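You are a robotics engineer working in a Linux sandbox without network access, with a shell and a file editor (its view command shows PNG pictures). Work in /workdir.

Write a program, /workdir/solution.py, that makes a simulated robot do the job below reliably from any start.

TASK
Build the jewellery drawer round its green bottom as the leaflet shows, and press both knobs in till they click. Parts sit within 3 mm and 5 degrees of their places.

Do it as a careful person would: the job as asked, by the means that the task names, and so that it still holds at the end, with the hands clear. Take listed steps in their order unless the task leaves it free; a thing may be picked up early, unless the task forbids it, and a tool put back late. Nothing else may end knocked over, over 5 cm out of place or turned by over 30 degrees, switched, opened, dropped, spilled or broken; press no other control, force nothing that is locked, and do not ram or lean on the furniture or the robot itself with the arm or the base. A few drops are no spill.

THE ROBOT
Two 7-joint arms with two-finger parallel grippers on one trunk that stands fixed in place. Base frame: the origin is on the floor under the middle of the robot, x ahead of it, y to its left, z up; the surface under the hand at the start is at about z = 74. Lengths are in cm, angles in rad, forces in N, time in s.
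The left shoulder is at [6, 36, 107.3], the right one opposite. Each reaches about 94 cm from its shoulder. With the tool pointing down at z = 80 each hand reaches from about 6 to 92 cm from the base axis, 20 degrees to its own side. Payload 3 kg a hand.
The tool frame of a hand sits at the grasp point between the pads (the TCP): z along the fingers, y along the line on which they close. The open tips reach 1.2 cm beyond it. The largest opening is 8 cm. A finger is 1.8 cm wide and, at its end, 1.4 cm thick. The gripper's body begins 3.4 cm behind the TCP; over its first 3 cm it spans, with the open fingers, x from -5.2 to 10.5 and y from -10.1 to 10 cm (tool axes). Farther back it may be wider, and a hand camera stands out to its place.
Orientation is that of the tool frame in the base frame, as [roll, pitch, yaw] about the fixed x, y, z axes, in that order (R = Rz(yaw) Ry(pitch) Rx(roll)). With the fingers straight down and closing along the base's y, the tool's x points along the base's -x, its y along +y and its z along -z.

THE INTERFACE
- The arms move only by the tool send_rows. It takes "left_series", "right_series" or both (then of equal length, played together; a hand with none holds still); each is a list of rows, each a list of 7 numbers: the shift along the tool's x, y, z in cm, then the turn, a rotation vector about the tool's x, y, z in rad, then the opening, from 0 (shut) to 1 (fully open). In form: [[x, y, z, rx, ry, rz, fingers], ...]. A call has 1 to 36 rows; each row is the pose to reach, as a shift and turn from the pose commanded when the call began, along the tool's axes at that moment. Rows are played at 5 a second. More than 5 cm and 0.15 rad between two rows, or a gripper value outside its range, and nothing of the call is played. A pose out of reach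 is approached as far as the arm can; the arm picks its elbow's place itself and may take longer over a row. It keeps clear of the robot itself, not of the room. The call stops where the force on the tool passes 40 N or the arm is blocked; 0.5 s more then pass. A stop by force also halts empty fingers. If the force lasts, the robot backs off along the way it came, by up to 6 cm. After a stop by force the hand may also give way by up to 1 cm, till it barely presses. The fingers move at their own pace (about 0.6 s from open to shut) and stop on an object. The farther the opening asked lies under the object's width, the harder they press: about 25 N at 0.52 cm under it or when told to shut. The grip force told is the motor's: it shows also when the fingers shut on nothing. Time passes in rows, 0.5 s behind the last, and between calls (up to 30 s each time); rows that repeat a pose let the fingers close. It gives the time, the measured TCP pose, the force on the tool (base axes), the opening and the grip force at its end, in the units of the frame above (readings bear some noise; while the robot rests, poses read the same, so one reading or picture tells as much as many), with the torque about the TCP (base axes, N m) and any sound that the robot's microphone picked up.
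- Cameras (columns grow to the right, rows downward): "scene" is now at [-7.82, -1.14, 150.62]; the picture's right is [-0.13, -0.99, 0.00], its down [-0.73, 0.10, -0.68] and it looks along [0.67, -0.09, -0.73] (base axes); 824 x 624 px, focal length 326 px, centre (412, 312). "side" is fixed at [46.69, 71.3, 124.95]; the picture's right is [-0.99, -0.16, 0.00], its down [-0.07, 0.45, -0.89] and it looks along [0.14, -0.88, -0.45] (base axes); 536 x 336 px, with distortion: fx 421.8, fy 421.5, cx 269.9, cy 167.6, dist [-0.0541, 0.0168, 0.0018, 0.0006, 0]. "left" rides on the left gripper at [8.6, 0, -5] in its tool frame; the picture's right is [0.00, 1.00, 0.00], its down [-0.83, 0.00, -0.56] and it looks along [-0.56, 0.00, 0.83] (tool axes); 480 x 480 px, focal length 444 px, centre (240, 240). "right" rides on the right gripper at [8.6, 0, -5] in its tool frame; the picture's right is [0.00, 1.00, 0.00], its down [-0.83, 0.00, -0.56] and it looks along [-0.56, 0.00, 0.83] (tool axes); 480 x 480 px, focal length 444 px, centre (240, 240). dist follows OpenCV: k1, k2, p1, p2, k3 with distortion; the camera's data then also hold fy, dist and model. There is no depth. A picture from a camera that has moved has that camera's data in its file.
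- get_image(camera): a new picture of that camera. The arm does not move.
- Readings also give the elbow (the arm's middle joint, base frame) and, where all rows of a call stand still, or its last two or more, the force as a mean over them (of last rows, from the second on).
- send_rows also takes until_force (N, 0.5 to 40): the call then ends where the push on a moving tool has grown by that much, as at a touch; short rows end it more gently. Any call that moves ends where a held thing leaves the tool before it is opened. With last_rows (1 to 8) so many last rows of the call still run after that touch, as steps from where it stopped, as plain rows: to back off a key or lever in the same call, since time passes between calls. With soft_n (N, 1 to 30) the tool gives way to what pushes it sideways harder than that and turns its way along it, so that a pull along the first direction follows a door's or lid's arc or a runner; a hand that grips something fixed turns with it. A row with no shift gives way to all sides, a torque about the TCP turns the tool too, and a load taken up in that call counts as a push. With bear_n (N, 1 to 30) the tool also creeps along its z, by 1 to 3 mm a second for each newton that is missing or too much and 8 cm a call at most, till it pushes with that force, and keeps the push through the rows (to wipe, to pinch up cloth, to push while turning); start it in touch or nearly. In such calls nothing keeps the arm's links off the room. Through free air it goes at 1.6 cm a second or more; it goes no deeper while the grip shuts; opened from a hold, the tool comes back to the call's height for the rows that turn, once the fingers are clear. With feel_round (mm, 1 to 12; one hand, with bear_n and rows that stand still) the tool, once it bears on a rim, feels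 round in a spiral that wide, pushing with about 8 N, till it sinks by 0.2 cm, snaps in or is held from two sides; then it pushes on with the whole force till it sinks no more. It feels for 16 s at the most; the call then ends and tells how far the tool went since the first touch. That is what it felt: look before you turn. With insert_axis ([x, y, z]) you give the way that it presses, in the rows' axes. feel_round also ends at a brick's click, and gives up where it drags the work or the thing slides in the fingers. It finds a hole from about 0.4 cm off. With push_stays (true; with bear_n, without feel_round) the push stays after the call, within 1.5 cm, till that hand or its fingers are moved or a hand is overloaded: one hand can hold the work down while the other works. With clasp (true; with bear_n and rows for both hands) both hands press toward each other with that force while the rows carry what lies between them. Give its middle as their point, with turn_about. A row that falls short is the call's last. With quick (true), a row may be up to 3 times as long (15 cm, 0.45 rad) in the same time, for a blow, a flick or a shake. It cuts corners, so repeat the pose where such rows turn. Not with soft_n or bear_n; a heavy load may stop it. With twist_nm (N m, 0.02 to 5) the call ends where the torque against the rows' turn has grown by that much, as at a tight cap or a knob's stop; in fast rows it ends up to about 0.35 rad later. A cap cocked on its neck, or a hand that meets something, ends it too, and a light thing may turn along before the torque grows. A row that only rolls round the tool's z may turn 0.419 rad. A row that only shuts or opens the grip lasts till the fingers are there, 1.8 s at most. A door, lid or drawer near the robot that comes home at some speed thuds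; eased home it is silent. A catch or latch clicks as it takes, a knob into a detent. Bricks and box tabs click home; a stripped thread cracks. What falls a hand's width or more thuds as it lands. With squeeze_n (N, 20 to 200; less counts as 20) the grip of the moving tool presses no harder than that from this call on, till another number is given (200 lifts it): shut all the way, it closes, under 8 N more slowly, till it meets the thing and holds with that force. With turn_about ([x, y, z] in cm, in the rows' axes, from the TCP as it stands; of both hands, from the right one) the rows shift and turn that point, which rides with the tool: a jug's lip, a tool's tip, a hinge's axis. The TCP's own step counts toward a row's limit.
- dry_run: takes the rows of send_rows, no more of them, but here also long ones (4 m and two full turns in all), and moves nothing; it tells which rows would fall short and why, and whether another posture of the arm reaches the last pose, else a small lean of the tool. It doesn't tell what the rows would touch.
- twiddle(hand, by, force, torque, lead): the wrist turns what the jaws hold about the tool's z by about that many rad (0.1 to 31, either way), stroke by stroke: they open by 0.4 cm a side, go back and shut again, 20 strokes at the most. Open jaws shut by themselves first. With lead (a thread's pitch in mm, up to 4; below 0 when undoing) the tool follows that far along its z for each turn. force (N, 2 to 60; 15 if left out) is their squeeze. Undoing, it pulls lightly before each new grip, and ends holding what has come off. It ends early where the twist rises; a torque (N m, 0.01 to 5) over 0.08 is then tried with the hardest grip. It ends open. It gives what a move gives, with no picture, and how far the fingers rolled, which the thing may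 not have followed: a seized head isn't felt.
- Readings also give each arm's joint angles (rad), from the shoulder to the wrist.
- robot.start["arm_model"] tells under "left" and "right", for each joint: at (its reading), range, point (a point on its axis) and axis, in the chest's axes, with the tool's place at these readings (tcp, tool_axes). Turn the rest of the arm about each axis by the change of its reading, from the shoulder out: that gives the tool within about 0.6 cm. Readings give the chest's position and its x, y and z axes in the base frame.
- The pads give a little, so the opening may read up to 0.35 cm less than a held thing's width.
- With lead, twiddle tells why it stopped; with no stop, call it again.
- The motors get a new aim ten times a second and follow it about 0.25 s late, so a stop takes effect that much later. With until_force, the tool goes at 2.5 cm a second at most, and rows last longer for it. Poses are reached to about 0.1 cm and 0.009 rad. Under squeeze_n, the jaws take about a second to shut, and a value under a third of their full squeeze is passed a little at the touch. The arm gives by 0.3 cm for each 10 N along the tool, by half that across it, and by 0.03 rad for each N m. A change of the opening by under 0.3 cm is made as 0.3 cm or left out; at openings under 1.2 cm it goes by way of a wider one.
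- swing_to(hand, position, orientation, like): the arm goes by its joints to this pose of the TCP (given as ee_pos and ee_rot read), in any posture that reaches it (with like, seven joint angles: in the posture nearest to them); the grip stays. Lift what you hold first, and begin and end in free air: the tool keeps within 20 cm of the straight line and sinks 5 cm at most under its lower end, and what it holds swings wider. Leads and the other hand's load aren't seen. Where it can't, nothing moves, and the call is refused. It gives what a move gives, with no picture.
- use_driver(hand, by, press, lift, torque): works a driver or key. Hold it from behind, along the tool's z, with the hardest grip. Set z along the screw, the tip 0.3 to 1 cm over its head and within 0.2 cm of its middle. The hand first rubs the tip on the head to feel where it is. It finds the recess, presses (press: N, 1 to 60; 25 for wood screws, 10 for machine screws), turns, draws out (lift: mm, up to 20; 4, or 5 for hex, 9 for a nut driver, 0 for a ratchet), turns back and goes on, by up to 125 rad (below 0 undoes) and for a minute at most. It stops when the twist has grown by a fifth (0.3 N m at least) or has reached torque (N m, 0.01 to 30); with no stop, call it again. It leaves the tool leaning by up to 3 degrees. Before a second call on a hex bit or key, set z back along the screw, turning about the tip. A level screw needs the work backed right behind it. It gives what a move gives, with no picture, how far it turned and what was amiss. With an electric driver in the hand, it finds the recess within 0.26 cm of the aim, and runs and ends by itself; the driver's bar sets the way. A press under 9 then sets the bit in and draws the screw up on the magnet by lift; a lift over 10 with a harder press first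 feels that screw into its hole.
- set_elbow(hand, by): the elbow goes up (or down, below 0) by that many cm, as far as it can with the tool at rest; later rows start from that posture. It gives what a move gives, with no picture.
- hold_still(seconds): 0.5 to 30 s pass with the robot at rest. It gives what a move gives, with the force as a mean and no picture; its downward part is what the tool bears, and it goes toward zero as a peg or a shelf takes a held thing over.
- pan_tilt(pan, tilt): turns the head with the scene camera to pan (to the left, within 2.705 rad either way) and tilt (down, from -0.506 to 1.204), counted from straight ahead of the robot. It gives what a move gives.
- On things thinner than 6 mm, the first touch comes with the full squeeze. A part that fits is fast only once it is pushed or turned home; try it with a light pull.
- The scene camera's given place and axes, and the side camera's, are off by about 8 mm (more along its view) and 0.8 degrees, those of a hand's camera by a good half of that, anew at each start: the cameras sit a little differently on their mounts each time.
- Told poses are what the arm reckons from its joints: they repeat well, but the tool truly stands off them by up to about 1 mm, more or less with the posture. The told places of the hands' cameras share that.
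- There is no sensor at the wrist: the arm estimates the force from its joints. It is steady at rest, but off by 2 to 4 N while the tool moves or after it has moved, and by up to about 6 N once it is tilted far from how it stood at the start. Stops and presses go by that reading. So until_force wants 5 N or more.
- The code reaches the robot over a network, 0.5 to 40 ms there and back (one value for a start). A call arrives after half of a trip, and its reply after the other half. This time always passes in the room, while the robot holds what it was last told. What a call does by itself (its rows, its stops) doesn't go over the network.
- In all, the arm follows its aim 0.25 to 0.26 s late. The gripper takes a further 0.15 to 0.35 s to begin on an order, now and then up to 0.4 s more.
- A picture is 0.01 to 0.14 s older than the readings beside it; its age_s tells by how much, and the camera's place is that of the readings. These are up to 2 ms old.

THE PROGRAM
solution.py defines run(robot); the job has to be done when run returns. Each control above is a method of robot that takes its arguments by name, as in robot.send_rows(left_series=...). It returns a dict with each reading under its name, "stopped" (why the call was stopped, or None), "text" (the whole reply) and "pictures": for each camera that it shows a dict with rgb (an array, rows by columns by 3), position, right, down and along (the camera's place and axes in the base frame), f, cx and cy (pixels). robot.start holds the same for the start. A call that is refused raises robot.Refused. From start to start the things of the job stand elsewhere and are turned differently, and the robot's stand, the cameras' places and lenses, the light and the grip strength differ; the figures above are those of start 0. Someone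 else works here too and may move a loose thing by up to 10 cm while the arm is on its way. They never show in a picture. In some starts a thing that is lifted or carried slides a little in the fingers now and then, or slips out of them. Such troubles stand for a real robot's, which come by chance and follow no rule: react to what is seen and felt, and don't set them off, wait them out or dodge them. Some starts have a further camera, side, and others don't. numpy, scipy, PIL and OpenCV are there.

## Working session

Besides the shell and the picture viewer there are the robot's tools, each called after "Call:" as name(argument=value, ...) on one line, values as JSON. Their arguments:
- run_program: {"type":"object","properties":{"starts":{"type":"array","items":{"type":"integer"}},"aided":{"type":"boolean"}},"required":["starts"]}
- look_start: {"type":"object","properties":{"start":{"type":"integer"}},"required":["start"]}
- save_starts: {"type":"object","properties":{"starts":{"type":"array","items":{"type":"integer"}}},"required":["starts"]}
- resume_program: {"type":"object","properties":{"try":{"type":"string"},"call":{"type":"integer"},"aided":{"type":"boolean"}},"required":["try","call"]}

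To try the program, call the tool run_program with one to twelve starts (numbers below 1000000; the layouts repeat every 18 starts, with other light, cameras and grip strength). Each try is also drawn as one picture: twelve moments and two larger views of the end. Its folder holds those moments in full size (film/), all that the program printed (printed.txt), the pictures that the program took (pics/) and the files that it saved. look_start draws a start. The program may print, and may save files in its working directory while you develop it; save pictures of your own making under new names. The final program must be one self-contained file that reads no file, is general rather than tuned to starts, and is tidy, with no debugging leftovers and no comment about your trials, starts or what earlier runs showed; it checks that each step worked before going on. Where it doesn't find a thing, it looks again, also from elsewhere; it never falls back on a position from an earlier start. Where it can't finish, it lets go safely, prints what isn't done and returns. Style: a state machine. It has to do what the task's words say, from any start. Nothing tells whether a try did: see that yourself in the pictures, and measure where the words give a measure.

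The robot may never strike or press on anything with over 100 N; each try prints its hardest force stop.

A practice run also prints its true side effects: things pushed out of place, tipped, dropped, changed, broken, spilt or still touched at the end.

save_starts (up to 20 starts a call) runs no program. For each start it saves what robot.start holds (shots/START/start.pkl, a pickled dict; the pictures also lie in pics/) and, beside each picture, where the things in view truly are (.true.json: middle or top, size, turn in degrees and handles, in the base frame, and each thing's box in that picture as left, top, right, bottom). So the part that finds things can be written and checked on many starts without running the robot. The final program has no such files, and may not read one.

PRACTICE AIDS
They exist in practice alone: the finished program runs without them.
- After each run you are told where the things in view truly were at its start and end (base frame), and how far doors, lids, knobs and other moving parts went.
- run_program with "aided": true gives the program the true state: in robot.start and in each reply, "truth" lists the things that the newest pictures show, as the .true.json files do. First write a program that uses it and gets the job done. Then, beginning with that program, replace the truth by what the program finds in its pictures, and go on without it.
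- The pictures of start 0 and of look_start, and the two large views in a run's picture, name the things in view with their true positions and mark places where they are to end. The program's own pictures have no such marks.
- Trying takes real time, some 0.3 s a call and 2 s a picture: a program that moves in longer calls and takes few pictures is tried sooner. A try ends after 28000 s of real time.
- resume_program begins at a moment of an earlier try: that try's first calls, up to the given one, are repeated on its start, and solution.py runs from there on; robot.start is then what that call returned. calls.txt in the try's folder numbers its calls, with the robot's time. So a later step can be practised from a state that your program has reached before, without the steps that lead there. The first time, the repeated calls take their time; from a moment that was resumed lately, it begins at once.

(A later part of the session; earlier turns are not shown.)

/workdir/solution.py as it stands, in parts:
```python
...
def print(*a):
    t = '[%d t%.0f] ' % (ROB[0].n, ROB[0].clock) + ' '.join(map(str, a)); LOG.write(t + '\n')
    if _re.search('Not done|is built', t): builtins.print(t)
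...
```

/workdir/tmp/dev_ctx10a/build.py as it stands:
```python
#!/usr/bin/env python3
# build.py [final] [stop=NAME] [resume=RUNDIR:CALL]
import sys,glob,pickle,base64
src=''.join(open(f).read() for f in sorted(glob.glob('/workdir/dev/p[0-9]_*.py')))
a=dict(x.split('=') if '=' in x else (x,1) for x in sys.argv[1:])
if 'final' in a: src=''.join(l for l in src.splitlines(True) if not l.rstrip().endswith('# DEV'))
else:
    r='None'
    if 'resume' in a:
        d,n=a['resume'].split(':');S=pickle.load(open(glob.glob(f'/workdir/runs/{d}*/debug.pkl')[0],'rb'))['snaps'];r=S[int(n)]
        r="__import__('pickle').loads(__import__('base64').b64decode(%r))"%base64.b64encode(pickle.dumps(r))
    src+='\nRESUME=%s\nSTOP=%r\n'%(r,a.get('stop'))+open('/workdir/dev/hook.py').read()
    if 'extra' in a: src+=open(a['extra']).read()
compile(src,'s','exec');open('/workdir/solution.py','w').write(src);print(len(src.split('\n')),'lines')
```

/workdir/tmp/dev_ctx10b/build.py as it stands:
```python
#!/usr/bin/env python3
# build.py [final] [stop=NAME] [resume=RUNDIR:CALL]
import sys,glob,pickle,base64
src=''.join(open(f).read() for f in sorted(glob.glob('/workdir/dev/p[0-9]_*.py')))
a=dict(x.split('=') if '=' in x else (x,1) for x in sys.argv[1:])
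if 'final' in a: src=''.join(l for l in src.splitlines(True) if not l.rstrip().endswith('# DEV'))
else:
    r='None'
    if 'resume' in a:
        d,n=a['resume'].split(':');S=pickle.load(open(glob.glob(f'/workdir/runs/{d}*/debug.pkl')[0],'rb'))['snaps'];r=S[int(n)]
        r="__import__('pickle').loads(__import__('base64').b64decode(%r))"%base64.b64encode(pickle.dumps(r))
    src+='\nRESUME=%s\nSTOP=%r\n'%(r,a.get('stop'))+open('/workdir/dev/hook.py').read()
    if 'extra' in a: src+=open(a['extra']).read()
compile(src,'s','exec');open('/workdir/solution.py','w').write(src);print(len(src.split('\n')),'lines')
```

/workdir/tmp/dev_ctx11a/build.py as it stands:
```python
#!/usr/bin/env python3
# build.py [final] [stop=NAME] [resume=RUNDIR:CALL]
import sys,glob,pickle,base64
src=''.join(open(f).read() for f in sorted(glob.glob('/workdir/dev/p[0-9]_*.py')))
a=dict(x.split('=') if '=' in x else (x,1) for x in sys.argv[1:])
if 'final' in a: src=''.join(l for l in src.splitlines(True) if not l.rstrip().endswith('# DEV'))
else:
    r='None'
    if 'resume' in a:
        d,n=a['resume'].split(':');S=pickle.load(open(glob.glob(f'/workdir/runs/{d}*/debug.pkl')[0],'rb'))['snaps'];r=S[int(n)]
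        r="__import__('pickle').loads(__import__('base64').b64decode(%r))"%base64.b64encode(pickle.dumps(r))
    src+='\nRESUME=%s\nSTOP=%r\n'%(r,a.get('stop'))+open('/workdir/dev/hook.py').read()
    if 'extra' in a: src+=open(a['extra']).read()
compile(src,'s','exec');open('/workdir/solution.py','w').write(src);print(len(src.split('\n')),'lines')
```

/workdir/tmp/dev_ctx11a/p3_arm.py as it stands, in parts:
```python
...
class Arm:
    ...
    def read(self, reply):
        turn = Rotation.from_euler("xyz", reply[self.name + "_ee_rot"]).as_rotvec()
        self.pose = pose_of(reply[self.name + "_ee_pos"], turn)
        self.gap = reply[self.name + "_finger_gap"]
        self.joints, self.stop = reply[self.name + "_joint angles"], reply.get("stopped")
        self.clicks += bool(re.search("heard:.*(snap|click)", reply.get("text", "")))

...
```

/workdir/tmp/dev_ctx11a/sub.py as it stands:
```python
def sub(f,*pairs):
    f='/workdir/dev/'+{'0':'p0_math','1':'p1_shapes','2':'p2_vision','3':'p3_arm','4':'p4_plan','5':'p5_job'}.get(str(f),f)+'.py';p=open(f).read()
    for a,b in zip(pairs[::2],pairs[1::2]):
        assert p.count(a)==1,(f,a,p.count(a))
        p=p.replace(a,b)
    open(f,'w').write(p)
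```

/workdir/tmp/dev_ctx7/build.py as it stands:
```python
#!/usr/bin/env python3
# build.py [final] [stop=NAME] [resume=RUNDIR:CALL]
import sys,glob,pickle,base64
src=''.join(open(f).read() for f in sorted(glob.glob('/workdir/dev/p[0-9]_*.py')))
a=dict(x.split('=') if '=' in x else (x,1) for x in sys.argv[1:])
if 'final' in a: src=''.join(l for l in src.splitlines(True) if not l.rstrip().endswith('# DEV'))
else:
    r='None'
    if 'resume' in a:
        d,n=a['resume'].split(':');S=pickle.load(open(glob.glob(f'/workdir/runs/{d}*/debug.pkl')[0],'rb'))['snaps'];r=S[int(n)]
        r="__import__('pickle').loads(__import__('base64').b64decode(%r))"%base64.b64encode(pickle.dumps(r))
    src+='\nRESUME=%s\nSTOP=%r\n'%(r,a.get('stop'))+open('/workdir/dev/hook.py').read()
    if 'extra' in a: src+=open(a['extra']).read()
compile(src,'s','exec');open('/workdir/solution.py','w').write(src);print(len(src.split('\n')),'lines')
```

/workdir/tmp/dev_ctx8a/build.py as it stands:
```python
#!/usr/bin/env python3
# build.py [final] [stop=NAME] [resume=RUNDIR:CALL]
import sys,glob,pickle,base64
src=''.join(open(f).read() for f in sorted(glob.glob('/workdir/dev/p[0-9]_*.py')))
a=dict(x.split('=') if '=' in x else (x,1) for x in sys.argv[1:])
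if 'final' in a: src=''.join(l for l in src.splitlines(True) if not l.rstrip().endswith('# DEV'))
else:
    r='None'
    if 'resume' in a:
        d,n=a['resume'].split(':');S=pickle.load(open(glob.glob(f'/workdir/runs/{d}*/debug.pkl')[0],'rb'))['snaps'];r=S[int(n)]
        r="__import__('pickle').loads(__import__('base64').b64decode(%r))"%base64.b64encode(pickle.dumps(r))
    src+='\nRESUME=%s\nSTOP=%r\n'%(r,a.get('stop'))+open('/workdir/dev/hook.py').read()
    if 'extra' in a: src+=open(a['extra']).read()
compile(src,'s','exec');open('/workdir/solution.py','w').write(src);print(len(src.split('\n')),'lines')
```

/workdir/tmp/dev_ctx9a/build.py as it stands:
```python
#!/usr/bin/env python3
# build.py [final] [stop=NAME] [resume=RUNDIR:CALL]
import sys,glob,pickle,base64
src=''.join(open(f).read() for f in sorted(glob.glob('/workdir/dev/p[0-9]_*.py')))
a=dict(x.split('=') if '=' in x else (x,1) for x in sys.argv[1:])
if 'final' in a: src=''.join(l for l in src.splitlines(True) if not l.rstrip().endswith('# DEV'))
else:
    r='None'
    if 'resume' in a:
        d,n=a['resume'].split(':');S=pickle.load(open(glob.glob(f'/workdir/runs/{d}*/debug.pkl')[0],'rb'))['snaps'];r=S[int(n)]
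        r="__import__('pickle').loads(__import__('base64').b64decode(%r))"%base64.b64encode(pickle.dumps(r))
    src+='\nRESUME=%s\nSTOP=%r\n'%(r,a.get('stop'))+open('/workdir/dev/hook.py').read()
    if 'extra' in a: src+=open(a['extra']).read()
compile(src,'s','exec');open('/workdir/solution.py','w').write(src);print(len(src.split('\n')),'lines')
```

```bash
cd /workdir && export OMP_NUM_THREADS=1 OPENBLAS_NUM_THREADS=1 && cat dev/p0_math.py | sed -n 1,50p && cat > tmp/e.py <<'E'
import sys;sys.path.insert(0,'/workdir/dev')
from sub import sub
sub(3,'''        """Swings the arm into its plain posture, at its place of rest."""''','''        """Swings the arm into its plain posture, at its place of rest, if the robot finds a way."""''',
'''        self.read(self.robot.swing_to(hand=self.name, position=self.rest[:3, 3].tolist(),
                                      orientation=angles.tolist(), like=plain))
        self.aim = self.pose if self.stop else self.rest
''','''        with contextlib.suppress(self.robot.Refused):
            self.read(self.robot.swing_to(hand=self.name, position=self.rest[:3, 3].tolist(),
                                          orientation=angles.tolist(), like=plain))
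            self.aim = self.pose if self.stop else self.rest
''')
sub(5,'''        """Sets an arm right whose elbow has wandered far to one side."""
        for arm in list(self.arms):
''','''        """Sets an arm right whose elbow has wandered far to one side; each arm gets two tries."""
        for arm in 2 * self.arms:
''')
sub(0,"import collections\n","import collections\nimport contextlib\n")
E
python3 tmp/e.py && grep -n "Refused" dev/hook.py | head
```

```text
"""Builds the jewellery drawer round its green bottom, in the order of the leaflet.

Every part has a solid model. The hand cameras are calibrated on a first survey, the models are
found in the survey by colour and then fitted to the edges in close pictures: on the table, in
the fingers and in the drawer. A state machine fetches, fits and checks one part after another.

Lengths are in cm, angles in rad, forces in N; poses are 4 x 4 matrices.
"""
import collections
import copy
import enum
import functools
import itertools
import re
from dataclasses import dataclass, field, replace

import cv2
import numpy as np
from scipy import ndimage
from scipy.linalg import eigvalsh
from scipy.optimize import least_squares, linprog
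from scipy.spatial import ConvexHull, cKDTree
from scipy.spatial.transform import Rotation

TABLE = 74.0
SHOULDER = np.array([6.0, 36.0, 107.3])  # the left one
X, Y, Z = np.eye(3)


class Trouble(Exception):
    """A step did not work out; the text says what was seen or felt."""


class Lost(Trouble):
    """A thing is no longer where it is taken to be."""

    def __init__(self, thing, what):
        super().__init__(f"the {thing.kind} {what}")
        self.thing = thing


# ------------------------------------------------------------------------------------------ poses

def pose_of(position=(0, 0, 0), turn=(0, 0, 0)):
    pose = np.eye(4)
    pose[:3, :3] = Rotation.from_rotvec(turn).as_matrix()
    pose[:3, 3] = position
    return pose


6:    def __init__(s, r): s.r = r; s.start = r.start; s.Refused = r.Refused; s.n = RESUME['n'] if RESUME else 0; s.truth = {}; s.clock = 0
11:            except s.Refused as e: LOG.write('  REFUSED %s %s\n' % (name, e)); raise
```

```bash
cd /workdir && cat dev/p2_vision.py
```

```text
# ----------------------------------------------------------------------------------------- vision

TIP = np.array([0.9, 0, 1.03])  # between the fingertips, on the camera's side
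HUES = np.array([[1, -1, 0], [0, -1, 1], [1 / 3] * 3], np.float32).T


def likeness(hues, low, high):
    """How well hues keep within their ranges, from 0 to 1."""
    beyond = np.maximum(np.maximum(low - hues, hues - high), 0) / np.float32([0.05, 0.03, 0.08])
    return np.exp(-0.5 * (beyond * beyond).sum(-1))


def sample(image, pixels):
    """The image's values at an array of pixel positions."""
    flat = np.asarray(pixels, np.float32).reshape(-1, 2)
    padded = np.vstack([flat, np.zeros((-len(flat) % 1024, 2), np.float32)]).reshape(-1, 1024, 2)
    values = cv2.remap(image, padded, None, cv2.INTER_LINEAR, borderMode=cv2.BORDER_REPLICATE)
    return values.reshape(-1, *image.shape[2:])[:len(flat)].reshape(*pixels.shape[:-1], *image.shape[2:])


class View:
    """A picture of a hand camera, with the place that it was taken from."""

    def __init__(self, picture, arm):
        self.arm, self.tool, self.told = arm, arm.pose, told_pose(picture)
        self.rgb = np.ascontiguousarray(picture["rgb"], np.uint8)
        self.focal = picture["f"]
        self.centre = np.array([picture["cx"], picture["cy"]]) - 0.5
        self.fingers = Thing("fingers", arm.pose, Shape(make_fingers(arm.gap)))
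        self.load = self.fingers

    @property
    def camera(self):
        return self.told @ self.arm.correction

    def smooth(self):
        return cv2.GaussianBlur(self.rgb.astype(np.float32), (0, 0), 0.7)

    def project(self, points):
        """Pixel positions and depths of points."""
        local = carry(inverse(self.camera), points)
        depth = np.maximum(local[..., 2], 1e-3)
        return self.centre + self.focal * local[..., :2] / depth[..., None], depth

    def shows(self, pixels, margin=3):
        return ((pixels > margin) & (pixels < np.array(self.rgb.shape[1::-1]) - 1 - margin)).all(-1)

    def beside(self, things):
        """Mask of the pixels that some things leave free."""
        mask = np.ones(self.rgb.shape[:2], np.uint8)
        for thing in things:
            for solid in thing.shape.solids:
                pixels, depth = self.project(carry(thing.pose, solid.corners))
                if depth.min() > 0.5:
                    cv2.fillConvexPoly(mask, cv2.convexHull(pixels.astype(np.int32)), 0)
        return mask

    def clear(self):
        """Mask of the pixels that lie well away from the fingers."""
        return cv2.erode(self.beside([self.fingers]), np.ones((25, 25), np.uint8))

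    def mat(self):
        """The logarithm of the mat's colour; as it was last seen, if too little of the mat shows here."""
        colours = np.log(self.smooth + 4)
        mat = (abs((colours - self.arm.cast) @ HUES[:, :2]) < (0.14, 0.08)).all(2) & (self.clear > 0)
        if mat.sum() > 8000:
            self.arm.mat = np.median(colours[mat], axis=0)
        return self.arm.mat

    def hues(self, colours):
        """Redness, blueness and brightness of colours, as logarithms relative to the mat."""
        return (np.log(colours + 4) - self.mat) @ HUES

    def likeness(self, colour):
        """How well each pixel fits a colour; an overexposed one may be redder than it shows, or any light colour."""
        low, high = np.array(COLOURS[colour], np.float32).T
        hues = self.hues(self.smooth)
        hues[..., 0] = np.where(self.smooth[..., 0] > 245, np.maximum(hues[..., 0], low[0]), hues[..., 0])
        return np.maximum(likeness(hues, low, high), (self.smooth[..., 1] > 238) & (high[2] > 1))

    def outline(self, things, scene):
        """The edge points of things that show here: rows of point, tangent, tints and a silhouette flag."""
        eye = self.camera[:3, 3]
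        found = []
        for thing in things:
            edges = thing.shape.edges @ thing.pose[:3, :3].T
            point, tangent, first, second, bevel1, bevel2 = edges.transpose(1, 0, 2)
            point = point + thing.pose[:3, 3]
            sight = unit(eye - point)
            front1, front2 = (first * sight).sum(1), (second * sight).sum(1)
            rim = (front1 > 0) != (front2 > 0)
            crease = (front1 > 0) & (front2 > 0) & ((first * second).sum(1) < 0.8)
            share = np.where(rim, (front1 > 0) == (front1 + front2 > 0), 0.5)[:, None]
            inset = point - share * bevel1 - (1 - share) * bevel2
            keep = (rim | crease) & self.shows(self.project(point)[0]) & (abs((tangent * sight).sum(1)) < 0.97)
            tangent = tangent * np.copysign(1, (np.cross(sight, tangent) * (first + second)).sum(1))[:, None]
            found.append(np.c_[point, inset, tangent, thing.shape.tints, rim][keep])
        found = np.vstack(found)
        for other in {*things, *scene, self.fingers, self.load}:
            back = inverse(other.pose)
            found = found[~other.shape.hides(carry(back, found[:, :3]), carry(back, eye))]
        return found[:, 3:]

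    def motion(self, trace):
        """Where edge points show, the way across their edges, and how their shifts move them that way."""
        pixels, depth = self.project(trace[:, :3])
        across = unit(self.project(trace[:, :3] + 0.01 * trace[:, 3:6])[0] - pixels)[:, ::-1] * [1, -1]
        local = np.c_[across, -(across * (pixels - self.centre)).sum(1) / self.focal]
        return pixels, across, (local * (self.focal / depth)[:, None]) @ self.camera[:3, :3].T

    def strokes(self, things, scene):
        """Where the edge points of things show and which way they run, as rows that are near if they look alike."""
        pixels, across, _ = self.motion(self.outline(things, scene))
        return np.c_[pixels, 6 * (across[:, 0] ** 2 - across[:, 1] ** 2), 12 * across.prod(1)]

    def profiles(self, trace, radius):
        """From -radius to radius pixels across edge points: slope, contrast and how well the colour suits."""
        pixels, across, _ = self.motion(trace)
        grid = (pixels[:, None, None] + across[:, None, None] * np.arange(-radius - 3, radius + 4)[:, None, None]
                + (across[:, ::-1] * [1, -1])[:, None, None] * np.array([-2.0, 0.0, 2.0])[:, None])
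        colours = sample(self.smooth, grid).mean(2)
        slope = norm(colours[:, 4:-2] - colours[:, 2:-4])
        suits = likeness(self.hues(colours), trace[:, None, 6:9], trace[:, None, 9:12])
        suits = np.maximum(suits, (colours.max(2) > 245) & (trace[:, 11:12] > 1))
        suits = np.minimum(suits[:, :-6], np.maximum(suits[:, 6:], trace[:, 12:]))
        return slope, slope / (20 + norm(colours[:, 3:-3])), 0.2 + 0.8 * suits


def freedom(shifts, turns, axes=np.eye(4)):
    """The spread of a pose as six twists, the two loosest shifts first.

    shifts and turns are standard deviations along and about the x, y and z of the given axes.
    """
    twists = np.kron(np.eye(2), axes[:3, :3]) * np.r_[shifts, turns]
    return twists[:, [*np.argsort(shifts)[::-1], 3, 4, 5]]


def resting(place, yaw, height=0.06):
    """The freedom of a thing that stands on a level surface."""
    return freedom((place, place, min(height, 0.9 * place)), (1e-5, 1e-5, yaw))


class Fit:
    """Moves a rigid group of things till its edges lie on those in the views.

    support is the share of the edges that are seen where they should be; weakest is that share
    among the edges that pin down the least certain of the loose shifts; doubt is the greatest
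    share of missing edges among those that pin down one.
    """

    CONTRAST = 0.05

    def __init__(self, things, views, spread, scene=()):
        self.things, self.views, self.spread, self.scene = things, views, spread, scene
        self.start = [thing.pose for thing in things]
        self.centre = np.mean([thing.middle for thing in things], axis=0)
        self.support = self.weakest = self.doubt = 0.0
        self.set(np.zeros(6))
        if self.count >= 12:
            self.set(self.search())
            for width in (2.5, 1.6, 1.2, 1.0):
                self.set(self.refine(width), trace=False)

    def set(self, amounts, trace=True):
        before = self.things[0].pose
        self.amounts, self.step = amounts, self.spread @ amounts
        for thing, start in zip(self.things, self.start):
            thing.pose = nudged(start, self.step, self.centre)
        if trace:
            traces = [(view, view.outline(self.things, self.scene)) for view in self.views]
            self.traces = [pair for pair in traces if len(pair[1])]
            self.count = sum(len(trace) for _, trace in traces)
        else:
            step = self.things[0].pose @ inverse(before)
            for _, trace in self.traces:
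                trace[:, :3], trace[:, 3:6] = carry(step, trace[:, :3]), trace[:, 3:6] @ step[:3, :3].T

    def gradient(self, view, trace):
        """How many pixels each edge point moves for each freedom, and for each cm across its edge."""
        motion = view.motion(trace)[2]
        return np.c_[motion, np.cross(trace[:, :3] - self.centre - self.step[:3], motion)] @ self.spread, norm(motion)

    def search(self):
        """Tries a grid over the two loose shifts and that other freedom which moves the edges most."""
        traces = [(view, trace[::max(1, self.count // 500)]) for view, trace in self.traces]
        slopes = np.vstack([self.gradient(view, trace)[0] for view, trace in traces])
        ranges = 2.5 * np.percentile(abs(slopes), 95, axis=0)
        loose = [0, 1, 2 + ranges[2:].argmax()]
        slopes, ranges = slopes[:, loose], ranges[loose]
        steps = np.clip(np.ceil(ranges / 1.5), 1, 9).astype(int)
        radius = int(min(2.5 * abs(slopes).sum(1).max() + 4, 120))
        _, contrast, suits = np.hstack([view.profiles(trace, radius) for view, trace in traces])
        peaks = suits * (contrast >= ndimage.maximum_filter1d(contrast, 3)) * contrast / (contrast + 2 * self.CONTRAST)
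        blur = max(1.2, 0.5 * (ranges / steps).max())
        reach = np.arange(-int(2.5 * blur), int(2.5 * blur) + 1)
        merit = np.max([np.roll(peaks, k, 1) * np.exp(-0.5 * (k / blur) ** 2) for k in reach], axis=0)
        grid = np.array(list(itertools.product(*[np.linspace(-2.5, 2.5, 2 * n + 1) for n in steps])))
        columns = np.clip(np.rint(grid @ slopes.T).astype(int) + radius, 0, 2 * radius)
        scores = merit[np.arange(len(merit)), columns].mean(1) - 0.002 * (grid ** 2).sum(1)
        return grid[scores.argmax()] @ np.eye(6)[loose]

    def refine(self, width):
        """One robust least-squares step on the edges that lie within some widths."""
        if not self.traces:
            return self.amounts
        gradient, pixels = map(np.concatenate, zip(*[self.gradient(view, trace) for view, trace in self.traces]))
        slope, contrast, suits = np.hstack([view.profiles(trace, 10) for view, trace in self.traces])
        scale = np.minimum(width * np.maximum(pixels / 30, 1.0), 4.0)
        peak = (slope[:, 1:-1] >= slope[:, :-2]) & (slope[:, 1:-1] > slope[:, 2:])
        nearness = np.exp(-0.5 * (np.arange(-9, 10) / scale[:, None]) ** 2)
        rows, best = np.arange(len(slope)), 1 + (peak * np.sqrt(contrast * suits)[:, 1:-1] * nearness).argmax(1)
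        before, top, after = (slope[rows, best + k] for k in (-1, 0, 1))
        offset = best - 10 + np.clip(0.5 * (after - before) / np.maximum(2 * top - before - after, 1e-6), -1, 1)
        strength = contrast[rows, best] ** 2 / (contrast[rows, best] ** 2 + self.CONTRAST ** 2)
        hit = suits[rows, best] * strength * np.exp(-0.5 * (offset / scale) ** 2)
        weighted = gradient.T * hit / (6 * (0.4 ** 2 + (0.012 * pixels) ** 2))
        shifts = gradient[:, :2] / pixels[:, None] / norm(self.spread[:, :2].T)
        self.support = hit.mean()
        self.weakest = eigvalsh(shifts.T * hit @ shifts, shifts.T @ shifts + 0.2 * np.eye(2))[0]
        self.doubt = eigvalsh(shifts.T * (1 - hit) @ shifts, shifts.T @ shifts + 0.2 * np.eye(2))[1]
        return self.amounts + np.linalg.solve(np.eye(6) + weighted @ gradient, weighted @ offset - self.amounts)

    def pixels_from(self, pose):
        """How far the edges have moved in the first picture, at the most, since the first thing had a pose."""
        view, trace = self.traces[0]
        pixels, across, _ = view.motion(trace)
        before = view.project(carry(pose @ inverse(self.things[0].pose), trace[:, :3]))[0]
        return abs(((pixels - before) * across).sum(1)).max()

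    def ground(self):
        """Puts the things back at the height that they are known to have."""
        for thing in self.things:
            thing.pose = shift(z=-self.step[2]) @ thing.pose
        return self

    def undo(self):
        for thing, start in zip(self.things, self.start):
            thing.pose = start


def refit(thing, views, scene, reach, lengthwise=0.0):
    """Measures a thing that lies within about the reach of its pose, or some more along its length."""
    size = thing.shape.size
    length = thing.pose[:3, size.argmax()]
    axes, turn = spin(Z, np.arctan2(length[1], length[0])), min(2.5 * reach / size.max(), 0.2)
    along = max(reach, lengthwise * norm(length[:2]))
    if thing.steady:
        spread = freedom((along, reach, min(0.09, 0.9 * reach)), (1e-5, 1e-5, turn), axes)
        return Fit([thing], views, spread, scene).ground()
    roll, less = min(1.5 * reach / np.median(size), 0.2), 0.3 * reach
    for shifts, turns in (((along, reach, less), (0.3 * roll, 0.3 * turn, turn)),
                          ((0.9 * less, less, reach), (roll, 0.3 * turn, 0.3 * turn)),
                          ((less, 0.9 * less, reach), (0.3 * turn, turn, 0.3 * turn)),
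                          ((less, less, 0.9 * less), (0.3 * roll, 0.3 * turn, 0.3 * turn))):
        fit = Fit([thing], views, freedom(shifts, turns, axes), scene)
    return fit


def shared_features(views):
    """Rows of two views' numbers and the rays along which their cameras see the same feature."""
    sift, matcher = cv2.SIFT_create(nfeatures=900, contrastThreshold=0.015), cv2.BFMatcher()
    features = []
    for view in views:
        spots, marks = sift.detectAndCompute(cv2.cvtColor(view.rgb, cv2.COLOR_RGB2GRAY), view.clear)
        pixels = np.array([spot.pt for spot in spots]).reshape(-1, 2) - 0.25
        features.append((np.c_[(pixels - view.centre) / view.focal, np.ones(len(spots))], marks))
    pairs = []
    for i, j in itertools.combinations(range(len(views)), 2):
        if min(len(features[i][0]), len(features[j][0])) > 2:
            pairs += [(i, j, *features[i][0][best.queryIdx], *features[j][0][best.trainIdx])
                      for best, next_best in matcher.knnMatch(features[i][1], features[j][1], k=2)
                      if best.distance < 0.72 * next_best.distance]
    return np.array(pairs)


def fingertip_ray(views):
    """The ray along which a camera sees the point between its fingertips, or None if they are not made out."""
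    view = copy.copy(views[0])
    view.smooth = np.mean([other.smooth for other in views], axis=0)
    half = view.arm.gap / 2
    plates = [box((0.87, TIP[0]), (s * (half + 0.93), s * (half + 1.43)), (-0.55, TIP[2])) for s in (-1, 1)]
    tips = view.fingers = view.load = Thing("fingertips", view.tool, Shape(plates, colour="white"))
    fit = Fit([tips], [view], freedom((0.3, 0.35, 0.1), (1e-5, 1e-5, 0.002), view.camera))
    return unit(carry(inverse(view.camera) @ tips.pose, TIP)) if fit.support > 0.4 else None


def mat_colour(views):
    """The logarithm of the commonest colour on the middle of the table."""
    points, colours = np.mgrid[50:80, -25:25, TABLE:TABLE + 1].reshape(3, -1).T, []
    for view in views:
        pixels = view.project(points)[0]
        colours.append(np.log(sample(view.smooth, pixels) + 4)[view.shows(pixels) & (sample(view.clear, pixels) > 0)])
    colours = np.vstack(colours)
    hues = colours @ HUES / (0.04, 0.03, 0.2)
    commonest = hues[cKDTree(hues).query_ball_point(hues, 1, return_length=True).argmax()]
    return np.median(colours[norm(hues - commonest) < 2], axis=0)


def calibrate(arm, views):
    """Finds how a camera shows the mat, and how it truly sits on the hand: by shared features and the fingertips."""
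    arm.cast = arm.mat = mat_colour(views)
    pairs = shared_features(views)
    if len(pairs) < 60:
        raise Trouble(f"the {arm.name} camera shows too little to be calibrated")
    first, second = pairs[:, :2].astype(int).T
    told, focal = np.array([view.told for view in views]), views[0].focal

    def misses(values, scale, tip_ray):
        correction = pose_of(values[:3], values[3:] / 50)
        cameras = told @ correction
        ray1 = np.einsum("nij,nj->ni", cameras[first, :3, :3], pairs[:, 2:5])
        ray2 = np.einsum("nij,nj->ni", cameras[second, :3, :3], pairs[:, 5:8])
        base = unit(cameras[first, :3, 3] - cameras[second, :3, 3])
        plane1, plane2 = np.cross(base, ray1), np.cross(base, ray2)
        miss = focal * (plane1 * ray2).sum(1) / np.hypot(norm(plane1), norm(plane2))
        tip_miss = [] if tip_ray is None else unit(carry(inverse(arm.mount @ correction), TIP)) - tip_ray
        return np.r_[miss / np.hypot(miss, scale), 0.3 * values, np.multiply(tip_miss, 2 * focal)]

    values = np.zeros(6)
    for anchored in (False, True, True):
        tip_ray = fingertip_ray(views) if anchored else None
        for scale in (10, 4, 1.5, 0.8):
            values = least_squares(misses, values, args=(scale, tip_ray)).x
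        arm.correction = pose_of(values[:3], values[3:] / 50)


class Finder:
    """Looks for things in a set of views, by their colour seen from above and then by their edges.

    Colours and edges that known things account for count for less.
    """

    CORNER, CELL, CELLS = np.array([20.0, -68.0]), 0.25, (368, 544)

    def __init__(self, views, area=None, known=()):
        self.views, self.known = views, known
        self.colour, self.likenesses, self.layers = None, [], {}
        self.area = self.find_mat() if area is None else area

    def layer(self, colour, height):
        """A map of how much a level plane shows a colour, averaged over the views."""
        if colour != self.colour:
            alike = [thing for thing in self.known
                     if thing.kind == "leaflet" or (thing.shape.colour == colour and thing.kind in SHAPES)]
            shares = (view.likeness(colour) * (0.4 + 0.6 * view.beside(alike)) for view in self.views)
            self.likenesses = [np.uint8(255 * np.dstack([share * view.clear, view.clear]))
                               for view, share in zip(self.views, shares)]
            self.colour, self.layers = colour, {}
        height = round(height * 3) / 3
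        if height not in self.layers:
            cells = np.indices(self.CELLS).transpose(1, 2, 0) * self.CELL + self.CORNER
            points = np.dstack([cells, np.full(self.CELLS, height)]).astype(np.float32)
            total = np.zeros((*self.CELLS, 2), np.float32)
            for view, likeness in zip(self.views, self.likenesses):
                pixels = view.project(points)[0].astype(np.float32)
                steepness = unit(view.camera[:3, 3] - points)[..., 2:]
                total += cv2.remap(likeness, pixels, None, cv2.INTER_LINEAR) * steepness ** 4
            self.layers[height] = total[..., 0] / np.maximum(total[..., 1], 0.05 * 255)
        return self.layers[height]

    def find_mat(self):
        """The region that the work mat covers."""
        labels, count = ndimage.label(ndimage.binary_opening(self.layer("mat", TABLE) > 0.6, iterations=3))
        if not count:
            raise Trouble("the work mat is not in sight")
        cells = np.argwhere(labels == 1 + np.bincount(labels.ravel())[1:].argmax())
        return region(cv2.boxPoints(cv2.minAreaRect(np.float32(cells * self.CELL + self.CORNER))))

    def guesses(self, shape, stance, scene, count):
        """The best poses by colour alone, with their scores; the stance tells the way up and the height."""
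        tops, rings, centre = top_view(shape, stance)
        level = np.median(tops[:, 2])
        pitch = 1 if np.ptp(tops[:, :2], axis=0).min() < 3 else 2
        seeds = cv2.blur(self.layer(shape.colour, level), (3, 3)) > 0.25
        cells = np.argwhere(seeds[::pitch, ::pitch]) * pitch
        places = np.c_[cells * self.CELL + self.CORNER, np.full(len(cells), level - 0.15)]
        outside = self.area.distance(places)
        free = outside < -10 if shape is SHAPES["leaflet"] else (outside < 3.5) & within_reach(places)
        for thing in scene:
            free &= thing.distance(places) > 0
        cells, places = cells[free], places[free]
        yaws = np.arange(0, 2 * np.pi, np.clip(0.3 / norm(tops[:, :2]).max(), 0.025, 0.3))
        scores = np.zeros((len(yaws), len(cells)), np.float32)
        for points, weight in ((tops, 1 / len(tops)), (rings, -1 / len(rings))):
            for x, y, z in points:
                layer = np.pad(self.layer(shape.colour, z), 100)
                offsets = complex(x, y) * np.exp(1j * yaws) / self.CELL + (100 + 100j)
                flat = np.rint(offsets.real).astype(int) * layer.shape[1] + np.rint(offsets.imag).astype(int)
                scores += weight * layer.ravel()[flat[:, None] + cells @ [layer.shape[1], 1]]
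        best, guesses = scores.max(0), []
        while len(guesses) < count and best.max(initial=0) > 0.15:
            k = best.argmax()
            pose = shift(*places[k, :2]) @ spin(Z, yaws[scores[:, k].argmax()]) @ shift(*-centre) @ stance
            guesses.append((best[k], pose))
            best[shape.distance(carry(inverse(pose), places)) < 0.6] = 0
        return guesses

    def find(self, kinds, stance, scene):
        """The best match for any of the kinds, which share one outline, and how sure it is."""
        best, merit = None, 0
        for score, pose in self.guesses(SHAPES[kinds[0]], stance, scene, 8):
            if score > merit:
                under = [*carry(pose, SHAPES[kinds[0]].middle)[:2], TABLE + 0.25]
                if any(other.kind == "bottom" and other.distance(under) < 0 for other in scene):
                    pose = shift(z=0.5) @ pose
                thing, support = best_turn(kinds, pose, self.views, scene)
                if score * support > merit and all(thing.overlap(other) < 0.3 for other in scene):
                    best, merit = thing, score * support
        return best, merit

    def sightings(self, kind):
        """Poses at which a kind's colour shows, in any stance and also on top of things; the best first."""
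        shape, scene, found = SHAPES[kind], self.known, []
        for stance, height in itertools.product(stances(kind), (0, 1.3, 3, 5)):
            found += [(score, pose) for score, pose in self.guesses(shape, shift(z=height) @ stance, scene, 3)
                      if surface(carry(pose, shape.skin), scene).max() > TABLE + height - 0.9]
        return [pose for _, pose in sorted(found, key=lambda pair: -pair[0])]

    def known_edges(self):
        things = [thing for thing in self.known if thing.kind in SHAPES]
        return [cKDTree(view.strokes(things, self.known)) for view in self.views]

    def novelty(self, thing):
        """The share of a thing's edges that do not fall on those of known things."""
        gaps = [tree.query(view.strokes([thing], self.known))[0] for view, tree in zip(self.views, self.known_edges)]
        return np.mean(np.concatenate([[0], *gaps]) > 5)

    def match(self, kind, poses, berths):
        """The best match and its edges' support: right in one of the berths, or let down from one of the poses."""
        shape, scene, matches = SHAPES[kind], self.known, []
        for pose in poses:
            rest = settled(shape, pose, scene)
            floor = surface(carry(pose, [shape.centroid]), scene)[0]
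            flat = shift(z=floor - carry(pose, shape.corners)[:, 2].min()) @ pose
            matches.append(best_turn([kind], flat, self.views, scene, floor < TABLE + 0.6))
            if max(apart(rest, flat)) > 0.1:
                matches.append(best_turn([kind], rest, self.views, scene, False))
        matches = [(thing, support * min(0.25 + self.novelty(thing), 1)) for thing, support in matches]
        for thing in (Thing(kind, berth) for berth in berths):
            matches.append((thing, refit(thing, self.views, scene, 0.15).support + 0.05))
        matches = [pair for pair in matches if all(pair[0].overlap(other) < 0.45 for other in scene)]
        return max(matches, key=lambda pair: pair[1] - 0.05 * (not pair[0].steady), default=(None, 0.0))


def within_reach(points):
    """Whether points lie near enough to one of the shoulders for a part to be there."""
    return norm(abs(points[..., :2]) - SHOULDER[:2]) < 92


def top_view(shape, stance):
    """Points on a shape's coloured top and in a ring round it, about their centre; that centre."""
    solids = [solid.moved(stance) for solid in shape.painted]
    corners = np.vstack([solid.corners[:, :2] for solid in solids])
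    low, high = corners.min(0), corners.max(0)
    grid = np.mgrid[low[0] - 1:high[0] + 1:0.11, low[1] - 1:high[1] + 1:0.11].reshape(2, -1).T
    spans = [solid.span(np.c_[grid, np.zeros(len(grid))], Z) for solid in solids]
    heights = np.max([np.where(leave > enter, leave, 0) for enter, leave in spans], axis=0)
    tops = np.c_[grid, heights][heights > 0]
    gaps, nearest = cKDTree(tops[:, :2]).query(grid, distance_upper_bound=0.7)
    around = (gaps > 0.3) & (gaps < 0.7)
    centre, chooser, chosen = (low + high) / 2, np.random.default_rng(0), []
    rings = np.c_[grid[around], tops[nearest[around], 2]]
    for points in (tops, rings[shape.distance(carry(inverse(stance), rings)) > 0]):
        points = points - [*centre, 0]
        odds = 0.1 + (norm(points[:, :2]) / norm(points[:, :2]).max()) ** 8
        chosen.append(chooser.choice(points, 70, p=odds / odds.sum()))
    return *chosen, centre


def best_turn(kinds, pose, views, scene, steady=True):
    """Fits the kinds at the turns that look alike; gives the best thing and its edges' support."""
    upright = pose[2, 2] > 0.8
    turns = 9 if kinds[0] == ("pull" if upright else "knob") else 1 if upright and kinds[0] in LIKE_TURNED else 2
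    fits = []
    for kind, k in itertools.product(kinds, range(turns)):
        shape = SHAPES[kind]
        normal = pose[:3, np.abs(pose[2, :3]).argmax()]
        axis = Z if steady else normal * np.sign(normal[2])
        start = nudged(pose, np.r_[0, 0, 0, 2 * np.pi * k / turns * axis], carry(pose, shape.middle))
        thing = Thing(kind, start, steady=steady)
        reach = max(0.2 if steady else 0.3, shape.size.min() / 40)
        fits.append(refit(thing, views, scene, reach, shape.size.max() / 40))
    best = max(fits, key=lambda fit: fit.support)
    return best.things[0], best.support
```

```bash
cd /workdir && python3 dev/build.py final && awk 'length>120{print FILENAME": "FNR" too long"}' solution.py; grep -n -i "DEV\b\|LOG\|truth\|open(\|pickle\|debug\|TODO\|start [0-9]\|RESUME" solution.py | cut -c1-150; grep -n "#" solution.py | grep -v "^[0-9]*: *# --" | cut -c1-160; python3 -m pyflakes solution.py 2>&1 | head; python3 - <<'E'
import ast,re
src=open('/workdir/solution.py').read();t=ast.parse(src)
names=[n.name for n in ast.walk(t) if isinstance(n,(ast.FunctionDef,ast.ClassDef))]+[x.id for n in t.body if isinstance(n,ast.Assign) for g in n.targets for x in ast.walk(g) if isinstance(x,ast.Name)]
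print('unused:',[n for n in names if len(re.findall(r'\b'+n+r'\b',src))<2])
imps=[a.asname or a.name for n in t.body if isinstance(n,(ast.Import,ast.ImportFrom)) for a in n.names]
print('unused imports:',[n for n in imps if len(re.findall(r'\b'+n+r'\b',src))<2])
E
md5sum solution.py; cp solution.py tmp/final_a.py
```

```text
2573 lines
586:        """The logarithm of the mat's colour; as it was last seen, if too little of the mat shows here."""
587:        colours = np.log(self.smooth + 4)
594:        """Redness, blueness and brightness of colours, as logarithms relative to the mat."""
595:        return (np.log(colours + 4) - self.mat) @ HUES
811:    """The logarithm of the commonest colour on the middle of the table."""
815:        colours.append(np.log(sample(view.smooth, pixels) + 4)[view.shows(pixels) & (sample(view.clear, pixels) > 0)])
27:SHOULDER = np.array([6.0, 36.0, 107.3])  # the left one
118:COLOURS = {  # ranges of redness, blueness and brightness, of surfaces that face upward
129:TINTS = {  # the same, of surfaces in any light
402:GYRATION = 6.2  # the mean radius at which the bottom rubs on the mat
403:HOLES = [shift(x, 0, 0.55) for x in (-2.5, 2.5)]  # where a knob sits in the stand
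523:TIP = np.array([0.9, 0, 1.03])  # between the fingertips, on the camera's side
1084:        self.cast = self.mat = None  # the mat's colour in this camera, as it was first and last seen
1318:KIT = [  # what looks alike, how many there are, how it rests
1377:HOLDS = {  # where the fingertips go, the way they close, the width between them
1786:    ROUNDS, TROUBLES = 24, 10  # what one step of the leaflet may take at the most
1787:    NUDGES = np.array([(0, 0), (0.08, 0), (-0.08, 0), (0, 0.08), (0, -0.08)])  # across and along a part that is caught
python3.13: No module named pyflakes
unused: ['__post_init__']
unused imports: []
d2e064f39edd5e970130f19ab91db0d0  solution.py
```

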